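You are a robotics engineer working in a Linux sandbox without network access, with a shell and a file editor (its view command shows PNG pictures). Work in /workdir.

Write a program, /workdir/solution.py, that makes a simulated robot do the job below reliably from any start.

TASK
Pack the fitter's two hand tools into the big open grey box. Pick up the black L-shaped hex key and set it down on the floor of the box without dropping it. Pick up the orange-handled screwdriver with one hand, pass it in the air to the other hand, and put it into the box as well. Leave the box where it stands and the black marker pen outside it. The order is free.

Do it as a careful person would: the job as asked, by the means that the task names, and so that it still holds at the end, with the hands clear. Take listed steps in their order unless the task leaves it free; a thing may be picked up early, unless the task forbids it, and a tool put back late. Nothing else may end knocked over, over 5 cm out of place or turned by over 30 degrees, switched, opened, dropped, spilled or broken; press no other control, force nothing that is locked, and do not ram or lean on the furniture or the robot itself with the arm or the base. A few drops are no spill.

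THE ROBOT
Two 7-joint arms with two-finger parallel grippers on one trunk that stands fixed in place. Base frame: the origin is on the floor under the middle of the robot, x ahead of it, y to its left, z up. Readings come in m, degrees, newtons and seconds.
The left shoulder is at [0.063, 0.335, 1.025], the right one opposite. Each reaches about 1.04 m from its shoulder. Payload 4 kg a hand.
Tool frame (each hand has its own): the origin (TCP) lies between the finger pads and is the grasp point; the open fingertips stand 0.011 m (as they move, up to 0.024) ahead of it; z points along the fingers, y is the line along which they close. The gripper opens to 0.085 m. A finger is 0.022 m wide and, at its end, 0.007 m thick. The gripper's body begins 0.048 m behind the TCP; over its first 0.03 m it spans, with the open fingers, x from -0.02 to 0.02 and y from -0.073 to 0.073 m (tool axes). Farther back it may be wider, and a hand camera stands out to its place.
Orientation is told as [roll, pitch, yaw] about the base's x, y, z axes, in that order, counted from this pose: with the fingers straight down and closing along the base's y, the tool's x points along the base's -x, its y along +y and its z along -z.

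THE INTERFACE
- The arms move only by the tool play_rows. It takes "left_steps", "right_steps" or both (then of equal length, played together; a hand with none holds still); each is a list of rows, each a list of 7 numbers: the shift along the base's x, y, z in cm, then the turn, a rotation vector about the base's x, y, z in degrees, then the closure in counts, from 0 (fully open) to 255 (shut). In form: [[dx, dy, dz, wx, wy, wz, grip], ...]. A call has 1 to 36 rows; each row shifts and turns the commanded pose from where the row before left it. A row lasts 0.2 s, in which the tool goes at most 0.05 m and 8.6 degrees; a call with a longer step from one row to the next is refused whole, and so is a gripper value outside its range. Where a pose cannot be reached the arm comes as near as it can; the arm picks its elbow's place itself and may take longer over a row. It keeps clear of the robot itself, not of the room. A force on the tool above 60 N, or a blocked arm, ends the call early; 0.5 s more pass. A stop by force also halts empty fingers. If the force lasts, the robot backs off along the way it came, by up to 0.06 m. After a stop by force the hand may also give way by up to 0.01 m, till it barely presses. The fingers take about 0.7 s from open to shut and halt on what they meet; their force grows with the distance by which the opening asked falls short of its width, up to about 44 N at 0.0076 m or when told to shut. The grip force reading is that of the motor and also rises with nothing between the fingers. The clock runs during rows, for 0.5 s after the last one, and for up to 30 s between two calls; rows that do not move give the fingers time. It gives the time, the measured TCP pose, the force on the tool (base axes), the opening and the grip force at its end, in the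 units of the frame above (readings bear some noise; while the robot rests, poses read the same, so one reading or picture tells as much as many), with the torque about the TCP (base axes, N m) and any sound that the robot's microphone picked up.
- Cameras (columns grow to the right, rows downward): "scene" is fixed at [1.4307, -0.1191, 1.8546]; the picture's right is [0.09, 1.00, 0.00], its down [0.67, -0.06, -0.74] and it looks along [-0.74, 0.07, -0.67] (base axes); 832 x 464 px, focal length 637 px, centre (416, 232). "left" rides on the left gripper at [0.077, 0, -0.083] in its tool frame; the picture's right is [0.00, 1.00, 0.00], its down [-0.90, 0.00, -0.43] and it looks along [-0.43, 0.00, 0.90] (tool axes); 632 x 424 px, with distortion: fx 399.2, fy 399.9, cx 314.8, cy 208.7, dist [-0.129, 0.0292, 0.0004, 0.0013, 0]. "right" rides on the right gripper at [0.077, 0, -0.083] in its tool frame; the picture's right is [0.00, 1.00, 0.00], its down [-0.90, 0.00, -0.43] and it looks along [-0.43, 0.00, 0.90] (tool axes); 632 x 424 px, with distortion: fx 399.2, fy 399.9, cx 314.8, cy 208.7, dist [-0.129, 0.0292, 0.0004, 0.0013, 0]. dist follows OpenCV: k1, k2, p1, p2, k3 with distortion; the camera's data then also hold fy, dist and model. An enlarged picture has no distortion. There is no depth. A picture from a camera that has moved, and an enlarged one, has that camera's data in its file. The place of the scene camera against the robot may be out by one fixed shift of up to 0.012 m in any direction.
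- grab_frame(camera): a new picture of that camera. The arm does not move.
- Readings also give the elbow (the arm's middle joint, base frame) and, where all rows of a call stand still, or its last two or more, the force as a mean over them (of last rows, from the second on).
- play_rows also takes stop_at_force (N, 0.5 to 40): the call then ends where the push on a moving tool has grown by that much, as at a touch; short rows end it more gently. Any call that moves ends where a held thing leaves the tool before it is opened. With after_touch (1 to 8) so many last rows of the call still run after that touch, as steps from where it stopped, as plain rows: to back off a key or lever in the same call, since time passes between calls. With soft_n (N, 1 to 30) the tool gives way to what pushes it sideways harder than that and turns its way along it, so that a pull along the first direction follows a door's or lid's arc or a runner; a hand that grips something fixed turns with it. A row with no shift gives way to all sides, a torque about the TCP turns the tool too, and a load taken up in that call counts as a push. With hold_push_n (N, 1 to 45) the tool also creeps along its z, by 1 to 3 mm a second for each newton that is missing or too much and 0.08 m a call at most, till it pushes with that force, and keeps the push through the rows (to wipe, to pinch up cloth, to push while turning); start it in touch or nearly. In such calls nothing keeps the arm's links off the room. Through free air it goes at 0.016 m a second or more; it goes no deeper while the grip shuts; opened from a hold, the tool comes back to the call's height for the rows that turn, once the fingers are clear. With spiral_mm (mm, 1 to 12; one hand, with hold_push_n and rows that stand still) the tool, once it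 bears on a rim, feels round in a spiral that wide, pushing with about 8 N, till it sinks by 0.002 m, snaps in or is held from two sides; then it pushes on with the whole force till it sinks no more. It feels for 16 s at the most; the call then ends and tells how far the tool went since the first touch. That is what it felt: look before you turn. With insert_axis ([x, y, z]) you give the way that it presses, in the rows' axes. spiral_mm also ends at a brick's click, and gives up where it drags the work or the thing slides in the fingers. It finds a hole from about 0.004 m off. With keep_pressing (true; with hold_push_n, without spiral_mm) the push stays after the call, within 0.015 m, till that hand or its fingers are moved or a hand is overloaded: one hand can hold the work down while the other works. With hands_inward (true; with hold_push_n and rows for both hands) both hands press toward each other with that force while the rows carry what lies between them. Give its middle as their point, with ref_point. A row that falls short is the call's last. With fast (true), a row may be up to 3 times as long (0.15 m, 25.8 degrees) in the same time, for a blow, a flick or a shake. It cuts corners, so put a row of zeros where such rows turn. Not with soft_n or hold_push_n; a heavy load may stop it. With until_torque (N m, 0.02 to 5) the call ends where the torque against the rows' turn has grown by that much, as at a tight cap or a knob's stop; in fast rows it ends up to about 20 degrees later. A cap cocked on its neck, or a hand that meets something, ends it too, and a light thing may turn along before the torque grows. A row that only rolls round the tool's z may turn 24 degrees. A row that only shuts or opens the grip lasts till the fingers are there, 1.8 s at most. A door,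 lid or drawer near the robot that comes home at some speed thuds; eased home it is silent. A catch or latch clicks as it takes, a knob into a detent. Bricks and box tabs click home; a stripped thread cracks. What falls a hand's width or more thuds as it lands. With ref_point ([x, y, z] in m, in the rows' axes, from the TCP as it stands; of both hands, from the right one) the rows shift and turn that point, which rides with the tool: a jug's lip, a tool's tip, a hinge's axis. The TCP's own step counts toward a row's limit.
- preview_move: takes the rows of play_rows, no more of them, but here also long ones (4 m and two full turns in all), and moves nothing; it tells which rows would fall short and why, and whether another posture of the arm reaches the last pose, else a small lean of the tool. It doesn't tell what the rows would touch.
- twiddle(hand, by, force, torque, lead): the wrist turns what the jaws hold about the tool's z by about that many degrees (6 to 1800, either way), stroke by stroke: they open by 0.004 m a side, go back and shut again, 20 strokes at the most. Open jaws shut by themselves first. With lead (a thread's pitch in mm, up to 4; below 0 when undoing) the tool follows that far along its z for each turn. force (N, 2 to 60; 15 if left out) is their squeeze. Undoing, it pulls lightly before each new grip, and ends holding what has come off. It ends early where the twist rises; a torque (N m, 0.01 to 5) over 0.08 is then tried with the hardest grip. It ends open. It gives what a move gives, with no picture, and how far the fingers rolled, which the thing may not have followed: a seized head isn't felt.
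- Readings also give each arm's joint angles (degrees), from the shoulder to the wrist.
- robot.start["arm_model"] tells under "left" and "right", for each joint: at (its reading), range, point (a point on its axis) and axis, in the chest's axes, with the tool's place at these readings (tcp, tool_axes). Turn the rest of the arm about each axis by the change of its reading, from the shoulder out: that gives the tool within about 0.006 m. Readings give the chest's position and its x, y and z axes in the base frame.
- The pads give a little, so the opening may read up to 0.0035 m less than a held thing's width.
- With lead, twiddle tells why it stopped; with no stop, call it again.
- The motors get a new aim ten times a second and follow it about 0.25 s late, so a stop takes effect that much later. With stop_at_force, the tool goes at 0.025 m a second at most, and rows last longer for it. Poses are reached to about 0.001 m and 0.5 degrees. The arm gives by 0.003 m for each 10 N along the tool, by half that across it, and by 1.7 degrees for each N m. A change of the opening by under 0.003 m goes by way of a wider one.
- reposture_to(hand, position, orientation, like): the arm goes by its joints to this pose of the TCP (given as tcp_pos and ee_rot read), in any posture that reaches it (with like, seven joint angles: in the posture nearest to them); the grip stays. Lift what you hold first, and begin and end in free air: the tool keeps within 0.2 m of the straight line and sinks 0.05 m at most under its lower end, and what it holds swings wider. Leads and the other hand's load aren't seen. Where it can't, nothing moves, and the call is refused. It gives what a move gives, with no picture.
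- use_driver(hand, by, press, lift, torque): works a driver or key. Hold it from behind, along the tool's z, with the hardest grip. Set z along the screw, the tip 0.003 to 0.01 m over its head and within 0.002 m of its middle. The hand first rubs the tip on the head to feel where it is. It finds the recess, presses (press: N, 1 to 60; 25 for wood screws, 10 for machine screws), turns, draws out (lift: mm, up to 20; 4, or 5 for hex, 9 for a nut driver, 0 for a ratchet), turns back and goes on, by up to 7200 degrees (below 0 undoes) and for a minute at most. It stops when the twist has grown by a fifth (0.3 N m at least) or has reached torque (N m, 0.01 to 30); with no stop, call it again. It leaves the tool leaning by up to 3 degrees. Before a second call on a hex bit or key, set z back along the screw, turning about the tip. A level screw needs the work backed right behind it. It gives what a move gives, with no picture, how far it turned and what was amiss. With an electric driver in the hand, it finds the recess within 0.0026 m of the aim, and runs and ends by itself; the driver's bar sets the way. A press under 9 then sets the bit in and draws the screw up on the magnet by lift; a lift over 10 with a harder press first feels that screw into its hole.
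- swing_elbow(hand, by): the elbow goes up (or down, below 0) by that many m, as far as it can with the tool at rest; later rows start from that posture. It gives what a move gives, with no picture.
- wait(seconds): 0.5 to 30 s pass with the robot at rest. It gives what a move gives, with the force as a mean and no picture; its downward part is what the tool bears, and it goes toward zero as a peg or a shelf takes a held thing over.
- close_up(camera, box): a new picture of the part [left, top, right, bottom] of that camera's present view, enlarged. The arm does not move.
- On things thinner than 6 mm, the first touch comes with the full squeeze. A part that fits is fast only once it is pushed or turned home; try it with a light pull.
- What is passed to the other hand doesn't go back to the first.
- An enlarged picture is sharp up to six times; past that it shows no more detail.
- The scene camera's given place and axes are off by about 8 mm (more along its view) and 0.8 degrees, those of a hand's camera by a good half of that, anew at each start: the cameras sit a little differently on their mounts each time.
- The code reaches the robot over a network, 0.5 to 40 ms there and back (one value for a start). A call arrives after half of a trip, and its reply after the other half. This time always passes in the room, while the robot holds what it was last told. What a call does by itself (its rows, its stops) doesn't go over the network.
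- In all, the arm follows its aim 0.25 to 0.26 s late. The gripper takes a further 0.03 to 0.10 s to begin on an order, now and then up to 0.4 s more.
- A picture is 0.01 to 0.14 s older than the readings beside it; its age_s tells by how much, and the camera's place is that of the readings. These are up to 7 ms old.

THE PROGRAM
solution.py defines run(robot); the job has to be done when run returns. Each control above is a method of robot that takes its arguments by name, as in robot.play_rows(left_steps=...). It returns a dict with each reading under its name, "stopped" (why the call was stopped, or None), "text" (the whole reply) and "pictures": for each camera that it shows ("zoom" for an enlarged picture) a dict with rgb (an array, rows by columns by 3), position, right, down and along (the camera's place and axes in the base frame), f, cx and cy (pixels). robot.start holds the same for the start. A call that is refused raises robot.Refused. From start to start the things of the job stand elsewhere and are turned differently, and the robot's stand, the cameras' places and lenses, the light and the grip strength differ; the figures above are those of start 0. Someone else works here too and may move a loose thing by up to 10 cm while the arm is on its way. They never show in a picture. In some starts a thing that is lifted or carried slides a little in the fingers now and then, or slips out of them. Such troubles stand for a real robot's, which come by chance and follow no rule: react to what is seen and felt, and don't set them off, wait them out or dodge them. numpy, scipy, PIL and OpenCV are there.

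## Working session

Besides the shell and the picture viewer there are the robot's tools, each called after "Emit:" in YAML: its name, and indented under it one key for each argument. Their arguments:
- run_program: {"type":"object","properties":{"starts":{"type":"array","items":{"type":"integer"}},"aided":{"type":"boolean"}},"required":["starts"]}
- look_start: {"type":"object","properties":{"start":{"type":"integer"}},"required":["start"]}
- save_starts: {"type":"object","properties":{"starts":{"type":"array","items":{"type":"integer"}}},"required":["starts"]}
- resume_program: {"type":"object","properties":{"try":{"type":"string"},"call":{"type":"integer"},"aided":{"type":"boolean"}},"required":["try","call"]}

Start 0 reads:
t: 0.0
left_tcp_pos: [0.3627, 0.0994, 1.2151]
left_ee_rot: [0.0, 0.0, 0.0]
left_wrist_force: [0.1, -0.3, -0.1]
left_moment: [-0.02, -0.03, 0.01]
left_finger_gap: 0.0852
left_grip_force: 0.1
left_joint angles: [28.7, 11.2, -11.5, 63.0, 2.3, 106.0, 140.7]
left_elbow: [0.1305, 0.2949, 1.4394]
right_tcp_pos: [0.3445, -0.1513, 1.1711]
right_ee_rot: [0.0, 0.0, 0.0]
right_wrist_force: [-1.1, -0.5, 0.7]
right_moment: [-0.03, 0.0, 0.0]
right_finger_gap: 0.0853
right_grip_force: 0.1
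right_joint angles: [29.0, 3.3, -3.1, 80.2, 0.2, 96.5, 147.9]
right_elbow: [0.0827, -0.3232, 1.4431]
chest position: [-0.0001, -0.0001, 1.0247]
chest axes: [[1.0, 0.0, 0.0], [0.0, 1.0, 0.0], [0.0, 0.0, 1.0]]
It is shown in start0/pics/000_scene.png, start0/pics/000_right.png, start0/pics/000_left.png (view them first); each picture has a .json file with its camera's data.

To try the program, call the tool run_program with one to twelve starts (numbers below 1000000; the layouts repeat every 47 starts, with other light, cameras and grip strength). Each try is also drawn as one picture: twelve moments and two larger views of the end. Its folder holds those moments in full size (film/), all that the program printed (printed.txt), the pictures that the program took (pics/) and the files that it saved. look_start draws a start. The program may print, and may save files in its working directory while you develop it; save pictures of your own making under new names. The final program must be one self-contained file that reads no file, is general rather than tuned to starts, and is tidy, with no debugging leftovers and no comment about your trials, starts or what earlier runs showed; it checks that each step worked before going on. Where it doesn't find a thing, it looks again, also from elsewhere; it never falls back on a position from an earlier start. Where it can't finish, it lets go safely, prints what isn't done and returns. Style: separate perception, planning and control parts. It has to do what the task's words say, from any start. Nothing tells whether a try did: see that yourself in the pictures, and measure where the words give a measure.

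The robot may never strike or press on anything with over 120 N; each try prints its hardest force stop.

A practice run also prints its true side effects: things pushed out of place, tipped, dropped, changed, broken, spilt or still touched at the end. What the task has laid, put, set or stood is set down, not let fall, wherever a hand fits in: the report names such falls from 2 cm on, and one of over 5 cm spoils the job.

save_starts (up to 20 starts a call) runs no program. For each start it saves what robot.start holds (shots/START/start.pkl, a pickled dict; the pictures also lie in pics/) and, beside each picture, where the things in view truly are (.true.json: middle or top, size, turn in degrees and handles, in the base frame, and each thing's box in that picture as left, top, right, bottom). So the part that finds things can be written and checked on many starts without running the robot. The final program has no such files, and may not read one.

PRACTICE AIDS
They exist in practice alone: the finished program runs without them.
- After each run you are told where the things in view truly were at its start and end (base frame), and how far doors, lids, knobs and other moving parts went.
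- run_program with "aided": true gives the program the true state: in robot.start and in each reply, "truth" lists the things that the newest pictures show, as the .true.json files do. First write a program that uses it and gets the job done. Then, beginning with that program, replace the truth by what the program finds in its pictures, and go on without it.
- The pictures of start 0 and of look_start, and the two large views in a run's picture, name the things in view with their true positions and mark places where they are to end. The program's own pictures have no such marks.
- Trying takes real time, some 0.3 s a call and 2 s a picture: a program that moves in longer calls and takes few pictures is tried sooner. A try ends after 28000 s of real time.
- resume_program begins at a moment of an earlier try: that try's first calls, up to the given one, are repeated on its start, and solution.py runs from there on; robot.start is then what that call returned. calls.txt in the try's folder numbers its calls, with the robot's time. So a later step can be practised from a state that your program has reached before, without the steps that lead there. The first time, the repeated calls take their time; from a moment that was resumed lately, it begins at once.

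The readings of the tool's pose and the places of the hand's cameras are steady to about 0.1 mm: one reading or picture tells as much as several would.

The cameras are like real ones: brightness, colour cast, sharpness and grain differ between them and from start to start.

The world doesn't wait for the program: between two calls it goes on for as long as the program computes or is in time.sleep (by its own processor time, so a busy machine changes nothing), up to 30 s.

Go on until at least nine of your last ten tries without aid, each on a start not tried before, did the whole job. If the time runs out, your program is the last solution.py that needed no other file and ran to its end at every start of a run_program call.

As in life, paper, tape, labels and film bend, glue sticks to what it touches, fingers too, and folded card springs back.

```bash
cd /workdir; ls -laR . | head -50; nproc; free -g; python3 --version; pip list 2>/dev/null
```

```text
.:
total 16
drwxr-xr-x  4 agent agent 4096 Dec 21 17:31 .
drwxr-xr-x 22 root  root  4096 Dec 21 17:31 ..
drwxr-xr-x  2 agent agent 4096 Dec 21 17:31 pics
drwxr-xr-x  3 agent agent 4096 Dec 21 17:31 start0

./pics:
total 8
drwxr-xr-x 2 agent agent 4096 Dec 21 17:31 .
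drwxr-xr-x 4 agent agent 4096 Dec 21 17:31 ..

./start0:
total 12
drwxr-xr-x 3 agent agent 4096 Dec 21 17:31 .
drwxr-xr-x 4 agent agent 4096 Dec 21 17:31 ..
drwxr-xr-x 2 agent agent 4096 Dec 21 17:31 pics

./start0/pics:
total 1080
drwxr-xr-x 2 agent agent   4096 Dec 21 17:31 .
drwxr-xr-x 3 agent agent   4096 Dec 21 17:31 ..
-rw-r--r-- 1 agent agent    269 Jan  1  1970 000_left.json
-rw-r--r-- 1 agent agent 302585 Jan  1  1970 000_left.png
-rw-r--r-- 1 agent agent    271 Jan  1  1970 000_right.json
-rw-r--r-- 1 agent agent 313957 Jan  1  1970 000_right.png
-rw-r--r-- 1 agent agent    196 Jan  1  1970 000_scene.json
-rw-r--r-- 1 agent agent 464369 Jan  1  1970 000_scene.png
2
               total        used        free      shared  buff/cache   available
Mem:               3           0           3           0           0           3
Swap:              0           0           0
Python 3.13.15
```

View /workdir/start0/pics/000_scene.png

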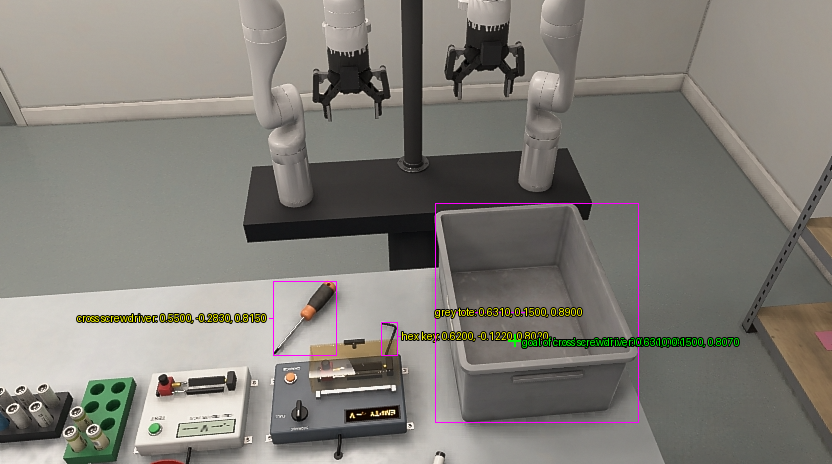

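View /workdir/start0/pics/000_right.png

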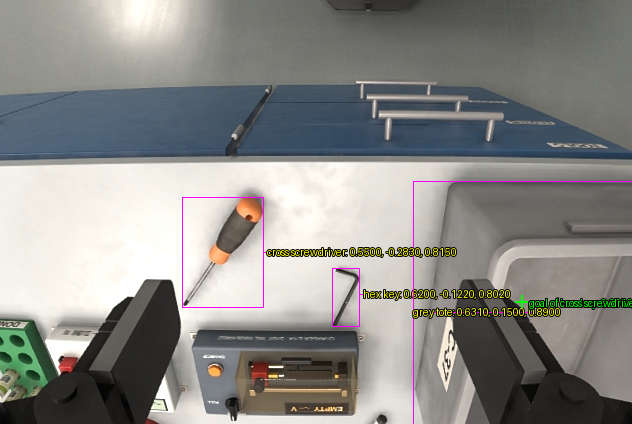

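View /workdir/start0/pics/000_left.png

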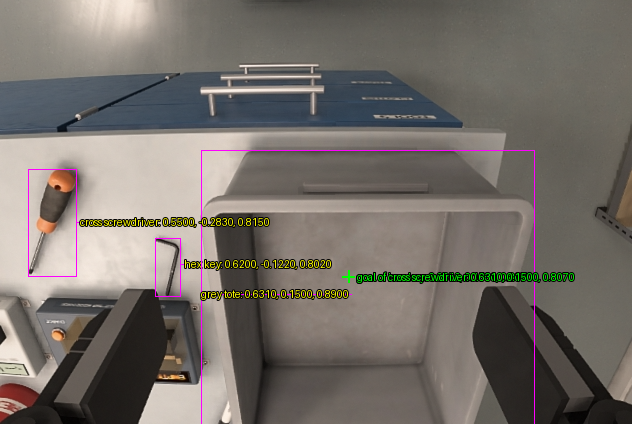

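Emit:
save_starts:
  starts: [0,1,2,3,4,5,6,7,8,9,10,11,12,13,14,15,16,17,18,19]

```text
shots/0: start.pkl, pics/000_scene.true.json, pics/000_right.true.json, pics/000_left.true.json
shots/1: start.pkl, pics/000_scene.true.json, pics/000_right.true.json, pics/000_left.true.json
shots/2: start.pkl, pics/000_scene.true.json, pics/000_right.true.json, pics/000_left.true.json
shots/3: start.pkl, pics/000_scene.true.json, pics/000_right.true.json, pics/000_left.true.json
shots/4: start.pkl, pics/000_scene.true.json, pics/000_right.true.json, pics/000_left.true.json
shots/5: start.pkl, pics/000_scene.true.json, pics/000_right.true.json, pics/000_left.true.json
shots/6: start.pkl, pics/000_scene.true.json, pics/000_right.true.json, pics/000_left.true.json
shots/7: start.pkl, pics/000_scene.true.json, pics/000_right.true.json, pics/000_left.true.json
shots/8: start.pkl, pics/000_scene.true.json, pics/000_right.true.json, pics/000_left.true.json
shots/9: start.pkl, pics/000_scene.true.json, pics/000_right.true.json, pics/000_left.true.json
shots/10: start.pkl, pics/000_scene.true.json, pics/000_right.true.json, pics/000_left.true.json
shots/11: start.pkl, pics/000_scene.true.json, pics/000_right.true.json, pics/000_left.true.json
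shots/12: start.pkl, pics/000_scene.true.json, pics/000_right.true.json, pics/000_left.true.json
shots/13: start.pkl, pics/000_scene.true.json, pics/000_right.true.json, pics/000_left.true.json
shots/14: start.pkl, pics/000_scene.true.json, pics/000_right.true.json, pics/000_left.true.json
shots/15: start.pkl, pics/000_scene.true.json, pics/000_right.true.json, pics/000_left.true.json
shots/16: start.pkl, pics/000_scene.true.json, pics/000_right.true.json, pics/000_left.true.json
shots/17: start.pkl, pics/000_scene.true.json, pics/000_right.true.json, pics/000_left.true.json
shots/18: start.pkl, pics/000_scene.true.json, pics/000_right.true.json, pics/000_left.true.json
shots/19: start.pkl, pics/000_scene.true.json, pics/000_right.true.json, pics/000_left.true.json
```

```bash
cd /workdir; cat start0/pics/*.json; python3 -c "
import cv2, numpy, scipy, PIL; print(cv2.__version__, numpy.__version__, scipy.__version__, PIL.__version__)"; python3 -c "import matplotlib" ; python3 -c "import skimage"; python3 -c "import torch"; python3 -c "import sklearn"; which gcc g++
```

```text
{"position": [0.2851, 0.1001, 1.2989], "right": [0.0003, 1.0, -0.0006], "down": [0.903, -0.0, 0.4297], "along": [0.4297, -0.0008, -0.903], "f": 399.2, "cx": 314.8, "cy": 208.7, "fy": 399.9, "dist": [-0.129, 0.0292, 0.0004, 0.0013, 0], "model": "radial", "age_s": 0.039}{"position": [0.268, -0.1521, 1.2541], "right": [0.0003, 1.0, -0.0008], "down": [0.9031, -0.0, 0.4295], "along": [0.4295, -0.0009, -0.9031], "f": 399.2, "cx": 314.8, "cy": 208.7, "fy": 399.9, "dist": [-0.129, 0.0292, 0.0004, 0.0013, 0], "model": "radial", "age_s": 0.048}{"position": [1.4307, -0.1191, 1.8546], "right": [0.0889, 0.996, 0.0], "down": [0.6676, -0.0596, -0.7422], "along": [-0.7392, 0.066, -0.6702], "f": 637.4, "cx": 416.0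, "cy": 232.0, "age_s": 0.072}4.12.0 2.3.5 1.16.1 12.3.0Traceback (most recent call last):
  File "<string>", line 1, in <module>
    import matplotlib
ModuleNotFoundError: No module named 'matplotlib'
Traceback (most recent call last):
  File "<string>", line 1, in <module>
    import skimage
ModuleNotFoundError: No module named 'skimage'
Traceback (most recent call last):
  File "<string>", line 1, in <module>
    import torch
ModuleNotFoundError: No module named 'torch'
Traceback (most recent call last):
  File "<string>", line 1, in <module>
    import sklearn
ModuleNotFoundError: No module named 'sklearn'
which: no gcc in (/usr/local/sbin:/usr/local/bin:/usr/sbin:/usr/bin:/sbin:/bin)
which: no g++ in (/usr/local/sbin:/usr/local/bin:/usr/sbin:/usr/bin:/sbin:/bin)
```

```bash
cd /workdir; ls -R shots/0; cat shots/0/pics/000_scene.true.json; echo; cat shots/0/pics/000_right.true.json; echo; python3 -c "
import pickle, numpy as np
s=pickle.load(open('shots/0/start.pkl','rb'))
for k,v in s.items():
    if k=='pictures':
        for c,p in v.items():
            print(c,{a:(b if a!='rgb' else (b.shape,b.dtype)) for a,b in p.items()})
    else: print(k,':',v)
"
```

```text
shots/0:
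pics
start.pkl

shots/0/pics:
000_left.json
000_left.png
000_left.true.json
000_right.json
000_right.png
000_right.true.json
000_scene.json
000_scene.png
000_scene.true.json
{"time_s": 0.0, "things": [{"name": "hex key", "centre": [0.62, -0.122, 0.802], "size": [0.095, 0.036, 0.005], "yaw": 160.0, "tilt": 0, "foot_top_z": [0.8, 0.805], "handles": [[0.634, -0.111, 0.802]], "box": [381, 322, 397, 355]}, {"name": "grey tote", "centre": [0.631, 0.15, 0.89], "size": [0.4, 0.3, 0.18], "yaw": 0.0, "tilt": 0, "foot_top_z": [0.8, 0.98], "box": [435, 203, 638, 422]}, {"name": "cross screwdriver", "centre": [0.55, -0.283, 0.815], "size": [0.204, 0.034, 0.031], "yaw": -34.0, "tilt": 0, "foot_top_z": [0.8, 0.831], "handles": [[0.503, -0.251, 0.815]], "box": [273, 281, 336, 355]}]}
{"time_s": 0.0, "things": [{"name": "hex key", "centre": [0.62, -0.122, 0.802], "size": [0.095, 0.036, 0.005], "yaw": 160.0, "tilt": 0, "foot_top_z": [0.8, 0.805], "handles": [[0.634, -0.111, 0.802]], "box": [332, 268, 359, 326]}, {"name": "grey tote", "centre": [0.631, 0.15, 0.89], "size": [0.4, 0.3, 0.18], "yaw": 0.0, "tilt": 0, "foot_top_z": [0.8, 0.98], "box": [413, 181, 651, 442]}, {"name": "cross screwdriver", "centre": [0.55, -0.283, 0.815], "size": [0.204, 0.034, 0.031], "yaw": -34.0, "tilt": 0, "foot_top_z": [0.8, 0.831], "handles": [[0.503, -0.251, 0.815]], "box": [182, 197, 263, 307]}]}
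stopped : None
text : t: 0.0
left_tcp_pos: [0.3627, 0.0994, 1.2151]
left_ee_rot: [0.0, 0.0, 0.0]
left_wrist_force: [0.1, -0.3, -0.1]
left_moment: [-0.02, -0.03, 0.01]
left_finger_gap: 0.0852
left_grip_force: 0.1
left_joint angles: [28.7, 11.2, -11.5, 63.0, 2.3, 106.0, 140.7]
left_elbow: [0.1305, 0.2949, 1.4394]
right_tcp_pos: [0.3445, -0.1513, 1.1711]
right_ee_rot: [0.0, 0.0, 0.0]
right_wrist_force: [-1.1, -0.5, 0.7]
right_moment: [-0.03, 0.0, 0.0]
right_finger_gap: 0.0853
right_grip_force: 0.1
right_joint angles: [29.0, 3.3, -3.1, 80.2, 0.2, 96.5, 147.9]
right_elbow: [0.0827, -0.3232, 1.4431]
chest position: [-0.0001, -0.0001, 1.0247]
chest axes: [[1.0, 0.0, 0.0], [0.0, 1.0, 0.0], [0.0, 0.0, 1.0]]
t : 0.0
left_tcp_pos : [0.3627, 0.0994, 1.2151]
left_ee_rot : [0.0, 0.0, 0.0]
left_wrist_force : [0.1, -0.3, -0.1]
left_moment : [-0.02, -0.03, 0.01]
left_finger_gap : 0.0852
left_grip_force : 0.1
left_joint angles : [28.7, 11.2, -11.5, 63.0, 2.3, 106.0, 140.7]
left_elbow : [0.1305, 0.2949, 1.4394]
right_tcp_pos : [0.3445, -0.1513, 1.1711]
right_ee_rot : [0.0, 0.0, 0.0]
right_wrist_force : [-1.1, -0.5, 0.7]
right_moment : [-0.03, 0.0, 0.0]
right_finger_gap : 0.0853
right_grip_force : 0.1
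right_joint angles : [29.0, 3.3, -3.1, 80.2, 0.2, 96.5, 147.9]
right_elbow : [0.0827, -0.3232, 1.4431]
chest position : [-0.0001, -0.0001, 1.0247]
chest axes : [[1.0, 0.0, 0.0], [0.0, 1.0, 0.0], [0.0, 0.0, 1.0]]
scene {'position': array([ 1.4307, -0.1191,  1.8546]), 'right': array([0.0889, 0.996 , 0.    ]), 'down': array([ 0.6676, -0.0596, -0.7422]), 'along': array([-0.7392,  0.066 , -0.6702]), 'f': 637.4, 'cx': 416.0, 'cy': 232.0, 'age_s': 0.072, 'rgb': ((464, 832, 3), dtype('uint8'))}
right {'position': array([ 0.268 , -0.1521,  1.2541]), 'right': array([ 3.e-04,  1.e+00, -8.e-04]), 'down': array([ 0.9031, -0.    ,  0.4295]), 'along': array([ 4.295e-01, -9.000e-04, -9.031e-01]), 'f': 399.2, 'cx': 314.8, 'cy': 208.7, 'fy': 399.9, 'dist': array([-0.129 ,  0.0292,  0.0004,  0.0013,  0.    ]), 'model': 'radial', 'age_s': 0.048, 'rgb': ((424, 632, 3), dtype('uint8'))}
left {'position': array([0.2851, 0.1001, 1.2989]), 'right': array([ 3.e-04,  1.e+00, -6.e-04]), 'down': array([ 0.903 , -0.    ,  0.4297]), 'along': array([ 4.297e-01, -8.000e-04, -9.030e-01]), 'f': 399.2, 'cx': 314.8, 'cy': 208.7, 'fy': 399.9, 'dist': array([-0.129 ,  0.0292,  0.0004,  0.0013,  0.    ]), 'model': 'radial', 'age_s': 0.039, 'rgb': ((424, 632, 3), dtype('uint8'))}
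arm_model : {'left': {'at': [28.66, 11.19, -11.48, 63.02, 2.3, 105.99, 140.71], 'range': [[-175.0, 175.0], [-126.0, 126.0], [-175.0, 175.0], [2.0, 145.0], [-175.0, 175.0], [-117.0, 117.0], [-175.0, 175.0]], 'point': [[0.06, 0.33, -0.1284], [0.0626, 0.3347, 0.0], [0.1015, 0.3207, 0.2064], [0.1332, 0.2963, 0.413], [0.2842, 0.1645, 0.4707], [0.3629, 0.0999, 0.4999], [0.3627, 0.0997, 0.3324]], 'axis': [[0.0, 0.0, -1.0], [0.4796, 0.8775, 0.0], [0.1703, -0.0931, 0.981], [0.6414, 0.7662, -0.0386], [0.7439, -0.6088, 0.2755], [0.6333, 0.7739, 0.0], [0.0, 0.0, -1.0]], 'slides': [False, False, False, False, False, False, False], 'tcp': [0.3627, 0.0997, 0.1904], 'tool_axes': [[-1.0, 0.0001, 0.0], [0.0001, 1.0, 0.0], [0.0, 0.0, -1.0]]}, 'right': {'at': [29.03, 3.32, -3.15, 80.19, 0.18, 96.5, 147.86], 'range': [[-175.0, 175.0], [-126.0, 126.0], [-175.0, 175.0], [2.0, 145.0], [-175.0, 175.0], [-117.0, 117.0], [-175.0, 175.0]], 'point': [[0.06, -0.33, -0.1284], [0.0626, -0.3347, 0.0], [0.0763, -0.3344, 0.21], [0.0836, -0.3231, 0.4201], [0.2555, -0.2075, 0.4437], [0.3446, -0.1513, 0.4557], [0.3445, -0.1512, 0.2882]], 'axis': [[0.0, 0.0, 1.0], [-0.4852, 0.8744, 0.0], [-0.0506, -0.0281, -0.9983], [-0.5324, 0.8465, 0.0032], [-0.8412, -0.5287, -0.1132], [-0.5321, 0.8467, 0.0], [0.0, 0.0, 1.0]], 'slides': [False, False, False, False, False, False, False], 'tcp': [0.3445, -0.1512, 0.1462], 'tool_axes': [[-1.0, -0.0002, 0.0001], [-0.0002, 1.0, 0.0], [0.0, 0.0, -1.0]]}}
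```

```bash
cd /workdir; mkdir -p dev; cat > dev/montage.py <<'E'
import sys, cv2, numpy as np
def montage(files,out,cols,scale=1.0,labels=None):
    ims=[cv2.imread(f) if isinstance(f,str) else f for f in files]
    ims=[cv2.resize(i,None,fx=scale,fy=scale,interpolation=cv2.INTER_AREA if scale<1 else cv2.INTER_CUBIC) for i in ims]
    h=max(i.shape[0] for i in ims); w=max(i.shape[1] for i in ims)
    rows=(len(ims)+cols-1)//cols
    M=np.zeros((rows*h,cols*w,3),np.uint8)
    for k,i in enumerate(ims):
        i=i.copy()
        if labels: cv2.putText(i,str(labels[k]),(5,20),0,0.7,(0,255,255),2)
        M[k//cols*h:k//cols*h+i.shape[0],k%cols*w:k%cols*w+i.shape[1]]=i
    cv2.imwrite(out,M)
E
python3 -c "
import sys; sys.path.insert(0,'dev')
from montage import *
for g in range(0,20,6):
    r=list(range(g,min(g+6,20)))
    montage([f'shots/{i}/pics/000_scene.png' for i in r],f'dev/m{g}.png',2,1.0,r)
"
python3 -c "
import json,pickle
for i in range(20):
    s=pickle.load(open(f'shots/{i}/start.pkl','rb'))
    print(i,s['left_tcp_pos'],s['right_tcp_pos'],s['chest position'],s['pictures']['scene']['position'])
    print('   ',open(f'shots/{i}/pics/000_scene.true.json').read().replace('\n','').replace('  ',''))
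"
```

```text
0 [0.3627, 0.0994, 1.2151] [0.3445, -0.1513, 1.1711] [-0.0001, -0.0001, 1.0247] [ 1.4307 -0.1191  1.8546]
    {"time_s": 0.0, "things": [{"name": "hex key", "centre": [0.62, -0.122, 0.802], "size": [0.095, 0.036, 0.005], "yaw": 160.0, "tilt": 0, "foot_top_z": [0.8, 0.805], "handles": [[0.634, -0.111, 0.802]], "box": [381, 322, 397, 355]}, {"name": "grey tote", "centre": [0.631, 0.15, 0.89], "size": [0.4, 0.3, 0.18], "yaw": 0.0, "tilt": 0, "foot_top_z": [0.8, 0.98], "box": [435, 203, 638, 422]}, {"name": "cross screwdriver", "centre": [0.55, -0.283, 0.815], "size": [0.204, 0.034, 0.031], "yaw": -34.0, "tilt": 0, "foot_top_z": [0.8, 0.831], "handles": [[0.503, -0.251, 0.815]], "box": [273, 281, 336, 355]}]}
1 [0.3517, 0.1335, 1.2107] [0.3777, -0.2623, 1.2029] [-0.0001, 0.0001, 1.0247] [ 0.6688 -0.635   1.6869]
    {"time_s": 0.0, "things": [{"name": "hex key", "centre": [0.669, -0.284, 0.802], "size": [0.095, 0.036, 0.005], "yaw": 16.0, "tilt": 0, "foot_top_z": [0.8, 0.805], "handles": [[0.664, -0.301, 0.802]], "box": [439, 364, 484, 383]}, {"name": "grey tote", "centre": [0.712, 0.133, 0.89], "size": [0.4, 0.3, 0.18], "yaw": -85.0, "tilt": 0, "foot_top_z": [0.8, 0.98], "box": [446, 124, 592, 296]}, {"name": "cross screwdriver", "centre": [0.498, -0.318, 0.815], "size": [0.204, 0.034, 0.031], "yaw": -102.0, "tilt": 0, "foot_top_z": [0.8, 0.831], "handles": [[0.51, -0.263, 0.815]], "box": [351, 324, 406, 413]}]}
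2 [0.3605, 0.1077, 1.1709] [0.3243, -0.1907, 1.2053] [-0.0001, 0.0001, 1.0249] [0.8029 0.692  1.5426]
    {"time_s": 0.0, "things": [{"name": "hex key", "centre": [0.548, -0.167, 0.802], "size": [0.095, 0.036, 0.005], "yaw": 75.0, "tilt": 0, "foot_top_z": [0.8, 0.805], "handles": [[0.56, -0.18, 0.802]], "box": [459, 237, 477, 270]}, {"name": "grey tote", "centre": [0.832, 0.169, 0.89], "size": [0.4, 0.3, 0.18], "yaw": -12.0, "tilt": 0, "foot_top_z": [0.8, 0.98], "box": [131, 260, 486, 464]}, {"name": "cross screwdriver", "centre": [0.632, -0.368, 0.815], "size": [0.204, 0.034, 0.031], "yaw": -53.0, "tilt": 0, "foot_top_z": [0.8, 0.831], "handles": [[0.598, -0.323, 0.815]], "box": [380, 183, 448, 220]}]}
3 [0.3544, 0.1265, 1.2148] [0.3256, -0.1886, 1.1975] [0.0, 0.0, 1.0246] [ 1.168  -0.392   1.6454]
    {"time_s": 0.0, "things": [{"name": "hex key", "centre": [0.546, -0.19, 0.802], "size": [0.095, 0.036, 0.005], "yaw": 69.0, "tilt": 0, "foot_top_z": [0.8, 0.805], "handles": [[0.557, -0.204, 0.802]], "box": [331, 284, 376, 303]}, {"name": "grey tote", "centre": [0.734, 0.148, 0.89], "size": [0.4, 0.3, 0.18], "yaw": 174.0, "tilt": 0, "foot_top_z": [0.8, 0.98], "box": [440, 161, 690, 394]}, {"name": "cross screwdriver", "centre": [0.633, -0.351, 0.815], "size": [0.204, 0.034, 0.031], "yaw": 153.0, "tilt": 0, "foot_top_z": [0.8, 0.831], "handles": [[0.684, -0.376, 0.815]], "box": [276, 313, 302, 409]}]}
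4 [0.4557, 0.0593, 1.171] [0.2767, -0.255, 1.2472] [-0.0001, 0.0, 1.0249] [0.9637 0.3393 1.7413]
    {"time_s": 0.0, "things": [{"name": "hex key", "centre": [0.628, -0.421, 0.802], "size": [0.095, 0.036, 0.005], "yaw": 86.0, "tilt": 0, "foot_top_z": [0.8, 0.805], "handles": [[0.642, -0.432, 0.802]], "box": [203, 284, 245, 310]}, {"name": "grey tote", "centre": [0.619, 0.091, 0.89], "size": [0.4, 0.3, 0.18], "yaw": 70.0, "tilt": 0, "foot_top_z": [0.8, 0.98], "box": [282, 263, 604, 464]}, {"name": "cross screwdriver", "centre": [0.563, -0.411, 0.815], "size": [0.204, 0.034, 0.031], "yaw": 86.0, "tilt": 0, "foot_top_z": [0.8, 0.831], "handles": [[0.559, -0.467, 0.815]], "box": [217, 241, 284, 303]}]}
5 [0.334, 0.1733, 1.2099] [0.3585, -0.1145, 1.171] [-0.0, 0.0001, 1.0248] [ 0.6597 -0.5094  1.6676]
    {"time_s": 0.0, "things": [{"name": "hex key", "centre": [0.635, -0.203, 0.802], "size": [0.095, 0.036, 0.005], "yaw": -27.0, "tilt": 0, "foot_top_z": [0.8, 0.805], "handles": [[0.62, -0.212, 0.802]], "box": [384, 395, 434, 421]}, {"name": "grey tote", "centre": [0.8, 0.27, 0.89], "size": [0.4, 0.3, 0.18], "yaw": 0.0, "tilt": 0, "foot_top_z": [0.8, 0.98], "box": [403, 137, 588, 273]}, {"name": "cross screwdriver", "centre": [0.602, -0.002, 0.815], "size": [0.204, 0.034, 0.031], "yaw": 72.0, "tilt": 0, "foot_top_z": [0.8, 0.831], "handles": [[0.585, -0.056, 0.815]], "box": [376, 278, 418, 351]}]}
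6 [0.3535, 0.1284, 1.171] [0.3269, -0.186, 1.2378] [0.0001, -0.0, 1.0246] [ 0.8339 -0.4823  1.733 ]
    {"time_s": 0.0, "things": [{"name": "hex key", "centre": [0.636, -0.289, 0.802], "size": [0.095, 0.036, 0.005], "yaw": 123.0, "tilt": 0, "foot_top_z": [0.8, 0.805], "handles": [[0.654, -0.289, 0.802]], "box": [380, 369, 397, 417]}, {"name": "grey tote", "centre": [0.687, 0.174, 0.89], "size": [0.4, 0.3, 0.18], "yaw": -73.0, "tilt": 0, "foot_top_z": [0.8, 0.98], "box": [439, 131, 605, 329]}, {"name": "cross screwdriver", "centre": [0.516, -0.236, 0.815], "size": [0.204, 0.034, 0.031], "yaw": -94.0, "tilt": 0, "foot_top_z": [0.8, 0.831], "handles": [[0.52, -0.18, 0.815]], "box": [324, 300, 392, 376]}]}
7 [0.3538, 0.1274, 1.1709] [0.3564, -0.1198, 1.171] [0.0001, 0.0002, 1.025] [ 0.9111 -0.326   1.6828]
    {"time_s": 0.0, "things": [{"name": "hex key", "centre": [0.668, -0.075, 0.802], "size": [0.095, 0.036, 0.005], "yaw": -151.0, "tilt": 0, "foot_top_z": [0.8, 0.805], "handles": [[0.669, -0.057, 0.802]], "box": [421, 358, 484, 381]}, {"name": "grey tote", "centre": [0.61, 0.153, 0.89], "size": [0.4, 0.3, 0.18], "yaw": 7.0, "tilt": 0, "foot_top_z": [0.8, 0.98], "box": [397, 115, 710, 403]}, {"name": "cross screwdriver", "centre": [0.474, -0.188, 0.815], "size": [0.204, 0.034, 0.031], "yaw": -103.0, "tilt": 0, "foot_top_z": [0.8, 0.831], "handles": [[0.487, -0.133, 0.815]], "box": [271, 294, 386, 348]}]}
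8 [0.3527, 0.1301, 1.2074] [0.3394, -0.1624, 1.1711] [-0.0001, 0.0, 1.0247] [1.5364 0.219  1.9742]
    {"time_s": 0.0, "things": [{"name": "hex key", "centre": [0.691, -0.079, 0.802], "size": [0.095, 0.036, 0.005], "yaw": 24.0, "tilt": 0, "foot_top_z": [0.8, 0.805], "handles": [[0.689, -0.097, 0.802]], "box": [361, 271, 383, 303]}, {"name": "grey tote", "centre": [0.901, 0.159, 0.89], "size": [0.4, 0.3, 0.18], "yaw": 168.0, "tilt": 0, "foot_top_z": [0.8, 0.98], "box": [341, 242, 569, 464]}, {"name": "cross screwdriver", "centre": [0.593, -0.235, 0.815], "size": [0.204, 0.034, 0.031], "yaw": 92.0, "tilt": 0, "foot_top_z": [0.8, 0.831], "handles": [[0.595, -0.292, 0.815]], "box": [278, 228, 361, 250]}]}
9 [0.3575, 0.1177, 1.1712] [0.3322, -0.1761, 1.2043] [0.0, 0.0, 1.0248] [ 0.5971 -0.7856  1.5374]
    {"time_s": 0.0, "things": [{"name": "hex key", "centre": [0.665, -0.319, 0.802], "size": [0.095, 0.036, 0.005], "yaw": 123.0, "tilt": 0, "foot_top_z": [0.8, 0.805], "handles": [[0.683, -0.319, 0.802]], "box": [414, 350, 457, 384]}, {"name": "grey tote", "centre": [0.768, 0.113, 0.89], "size": [0.4, 0.3, 0.18], "yaw": -152.0, "tilt": 0, "foot_top_z": [0.8, 0.98], "box": [372, 139, 562, 286]}, {"name": "cross screwdriver", "centre": [0.563, -0.333, 0.815], "size": [0.204, 0.034, 0.031], "yaw": 97.0, "tilt": 0, "foot_top_z": [0.8, 0.831], "handles": [[0.57, -0.389, 0.815]], "box": [377, 333, 397, 427]}]}
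10 [0.3539, 0.1275, 1.2003] [0.3396, -0.1624, 1.1709] [0.0003, 0.0002, 1.0247] [ 1.3261 -0.3369  1.5506]
    {"time_s": 0.0, "things": [{"name": "hex key", "centre": [0.52, -0.138, 0.802], "size": [0.095, 0.036, 0.005], "yaw": -3.0, "tilt": 0, "foot_top_z": [0.8, 0.805], "handles": [[0.51, -0.153, 0.802]], "box": [378, 263, 406, 296]}, {"name": "grey tote", "centre": [0.785, 0.13, 0.89], "size": [0.4, 0.3, 0.18], "yaw": 74.0, "tilt": 0, "foot_top_z": [0.8, 0.98], "box": [466, 214, 780, 418]}, {"name": "cross screwdriver", "centre": [0.491, -0.406, 0.815], "size": [0.204, 0.034, 0.031], "yaw": -45.0, "tilt": 0, "foot_top_z": [0.8, 0.831], "handles": [[0.451, -0.367, 0.815]], "box": [209, 253, 287, 329]}]}
11 [0.3619, 0.1029, 1.1709] [0.3232, -0.1917, 1.2273] [-0.0001, -0.0001, 1.0248] [ 1.1062 -0.4559  1.8148]
    {"time_s": 0.0, "things": [{"name": "hex key", "centre": [0.601, -0.203, 0.802], "size": [0.095, 0.036, 0.005], "yaw": 171.0, "tilt": 0, "foot_top_z": [0.8, 0.805], "handles": [[0.613, -0.19, 0.802]], "box": [316, 271, 351, 300]}, {"name": "grey tote", "centre": [0.915, 0.204, 0.89], "size": [0.4, 0.3, 0.18], "yaw": -33.0, "tilt": 0, "foot_top_z": [0.8, 0.98], "box": [477, 141, 685, 349]}, {"name": "cross screwdriver", "centre": [0.683, -0.39, 0.815], "size": [0.204, 0.034, 0.031], "yaw": 115.0, "tilt": 0, "foot_top_z": [0.8, 0.831], "handles": [[0.707, -0.441, 0.815]], "box": [255, 326, 312, 419]}]}
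12 [0.3423, 0.1557, 1.1712] [0.3265, -0.1868, 1.1987] [-0.0, 0.0001, 1.0247] [ 0.2223 -0.6727  1.5956]
    {"time_s": 0.0, "things": [{"name": "hex key", "centre": [0.628, -0.14, 0.802], "size": [0.095, 0.036, 0.005], "yaw": 153.0, "tilt": 0, "foot_top_z": [0.8, 0.805], "handles": [[0.643, -0.13, 0.802]], "box": [479, 291, 520, 304]}, {"name": "grey tote", "centre": [0.547, 0.149, 0.89], "size": [0.4, 0.3, 0.18], "yaw": -93.0, "tilt": 0, "foot_top_z": [0.8, 0.98], "box": [361, 131, 512, 290]}, {"name": "cross screwdriver", "centre": [0.486, -0.31, 0.815], "size": [0.204, 0.034, 0.031], "yaw": -83.0, "tilt": 0, "foot_top_z": [0.8, 0.831], "handles": [[0.479, -0.254, 0.815]], "box": [446, 335, 508, 428]}]}
13 [0.3584, 0.1146, 1.1708] [0.3425, -0.1554, 1.1951] [0.0, 0.0001, 1.0247] [0.737  0.4979 1.7607]
    {"time_s": 0.0, "things": [{"name": "hex key", "centre": [0.668, -0.115, 0.802], "size": [0.095, 0.036, 0.005], "yaw": -60.0, "tilt": 0, "foot_top_z": [0.8, 0.805], "handles": [[0.65, -0.114, 0.802]], "box": [392, 235, 428, 261]}, {"name": "grey tote", "centre": [0.848, 0.178, 0.89], "size": [0.4, 0.3, 0.18], "yaw": -3.0, "tilt": 0, "foot_top_z": [0.8, 0.98], "box": [194, 265, 453, 464]}, {"name": "cross screwdriver", "centre": [0.576, -0.423, 0.815], "size": [0.204, 0.034, 0.031], "yaw": 79.0, "tilt": 0, "foot_top_z": [0.8, 0.831], "handles": [[0.565, -0.479, 0.815]], "box": [422, 122, 434, 181]}]}
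14 [0.3458, 0.1482, 1.1711] [0.3624, -0.1011, 1.1932] [0.0, 0.0002, 1.0248] [ 0.953  -0.7516  1.5194]
    {"time_s": 0.0, "things": [{"name": "hex key", "centre": [0.465, -0.067, 0.802], "size": [0.095, 0.036, 0.005], "yaw": 156.0, "tilt": 0, "foot_top_z": [0.8, 0.805], "handles": [[0.48, -0.057, 0.802]], "box": [346, 252, 379, 270]}, {"name": "grey tote", "centre": [0.939, 0.25, 0.89], "size": [0.4, 0.3, 0.18], "yaw": 89.0, "tilt": 0, "foot_top_z": [0.8, 0.98], "box": [507, 141, 664, 302]}, {"name": "cross screwdriver", "centre": [0.572, -0.363, 0.815], "size": [0.204, 0.034, 0.031], "yaw": -131.0, "tilt": 0, "foot_top_z": [0.8, 0.831], "handles": [[0.609, -0.32, 0.815]], "box": [277, 340, 381, 388]}]}
15 [0.3705, 0.0654, 1.1711] [0.3971, -0.2319, 1.1711] [0.0, -0.0, 1.025] [0.6006 0.6395 1.5537]
    {"time_s": 0.0, "things": [{"name": "hex key", "centre": [0.679, -0.319, 0.802], "size": [0.095, 0.036, 0.005], "yaw": -61.0, "tilt": 0, "foot_top_z": [0.8, 0.805], "handles": [[0.661, -0.318, 0.802]], "box": [431, 220, 468, 250]}, {"name": "grey tote", "centre": [0.968, 0.081, 0.89], "size": [0.4, 0.3, 0.18], "yaw": 5.0, "tilt": 0, "foot_top_z": [0.8, 0.98], "box": [0, 217, 365, 464]}, {"name": "cross screwdriver", "centre": [0.578, -0.282, 0.815], "size": [0.204, 0.034, 0.031], "yaw": -97.0, "tilt": 0, "foot_top_z": [0.8, 0.831], "handles": [[0.585, -0.226, 0.815]], "box": [483, 220, 511, 288]}]}
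16 [0.37, 0.0677, 1.171] [0.3806, -0.2587, 1.171] [0.0, -0.0, 1.0247] [ 1.1153 -0.323   1.6629]
    {"time_s": 0.0, "things": [{"name": "hex key", "centre": [0.696, -0.261, 0.802], "size": [0.095, 0.036, 0.005], "yaw": 68.0, "tilt": 0, "foot_top_z": [0.8, 0.805], "handles": [[0.707, -0.275, 0.802]], "box": [302, 368, 358, 393]}, {"name": "grey tote", "centre": [0.766, 0.085, 0.89], "size": [0.4, 0.3, 0.18], "yaw": 90.0, "tilt": 0, "foot_top_z": [0.8, 0.98], "box": [388, 180, 695, 444]}, {"name": "cross screwdriver", "centre": [0.498, -0.308, 0.815], "size": [0.204, 0.034, 0.031], "yaw": -83.0, "tilt": 0, "foot_top_z": [0.8, 0.831], "handles": [[0.492, -0.252, 0.815]], "box": [217, 270, 318, 330]}]}
17 [0.3097, 0.214, 1.2068] [0.3637, -0.0957, 1.1709] [0.0001, -0.0001, 1.0248] [0.3658 0.8204 1.5171]
    {"time_s": 0.0, "things": [{"name": "hex key", "centre": [0.699, 0.014, 0.802], "size": [0.095, 0.036, 0.005], "yaw": 135.0, "tilt": 0, "foot_top_z": [0.8, 0.805], "handles": [[0.716, 0.018, 0.802]], "box": [394, 285, 423, 304]}, {"name": "grey tote", "centre": [0.854, 0.275, 0.89], "size": [0.4, 0.3, 0.18], "yaw": -8.0, "tilt": 0, "foot_top_z": [0.8, 0.98], "box": [43, 195, 401, 464]}, {"name": "cross screwdriver", "centre": [0.573, -0.175, 0.815], "size": [0.204, 0.034, 0.031], "yaw": 160.0, "tilt": 0, "foot_top_z": [0.8, 0.831], "handles": [[0.626, -0.195, 0.815]], "box": [454, 212, 542, 262]}]}
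18 [0.3582, 0.1149, 1.198] [0.34, -0.1606, 1.2232] [0.0002, -0.0, 1.0248] [ 0.984  -0.5708  1.7692]
    {"time_s": 0.0, "things": [{"name": "hex key", "centre": [0.575, -0.162, 0.802], "size": [0.095, 0.036, 0.005], "yaw": -175.0, "tilt": 0, "foot_top_z": [0.8, 0.805], "handles": [[0.583, -0.146, 0.802]], "box": [381, 259, 420, 278]}, {"name": "grey tote", "centre": [0.812, 0.144, 0.89], "size": [0.4, 0.3, 0.18], "yaw": -175.0, "tilt": 0, "foot_top_z": [0.8, 0.98], "box": [460, 131, 676, 323]}, {"name": "cross screwdriver", "centre": [0.585, -0.48, 0.815], "size": [0.204, 0.034, 0.031], "yaw": 17.0, "tilt": 0, "foot_top_z": [0.8, 0.831], "handles": [[0.531, -0.497, 0.815]], "box": [262, 344, 347, 390]}]}
19 [0.4083, 0.2117, 1.1712] [0.3649, -0.0915, 1.1711] [-0.0001, 0.0001, 1.0247] [1.162  0.169  1.6879]
    {"time_s": 0.0, "things": [{"name": "hex key", "centre": [0.597, 0.011, 0.802], "size": [0.095, 0.036, 0.005], "yaw": -29.0, "tilt": 0, "foot_top_z": [0.8, 0.805], "handles": [[0.581, 0.002, 0.802]], "box": [374, 262, 408, 306]}, {"name": "grey tote", "centre": [0.7, 0.231, 0.89], "size": [0.4, 0.3, 0.18], "yaw": 0.0, "tilt": 0, "foot_top_z": [0.8, 0.98], "box": [395, 187, 637, 464]}, {"name": "cross screwdriver", "centre": [0.519, -0.292, 0.815], "size": [0.204, 0.034, 0.031], "yaw": -155.0, "tilt": 0, "foot_top_z": [0.8, 0.831], "handles": [[0.57, -0.268, 0.815]], "box": [248, 187, 267, 264]}]}
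```

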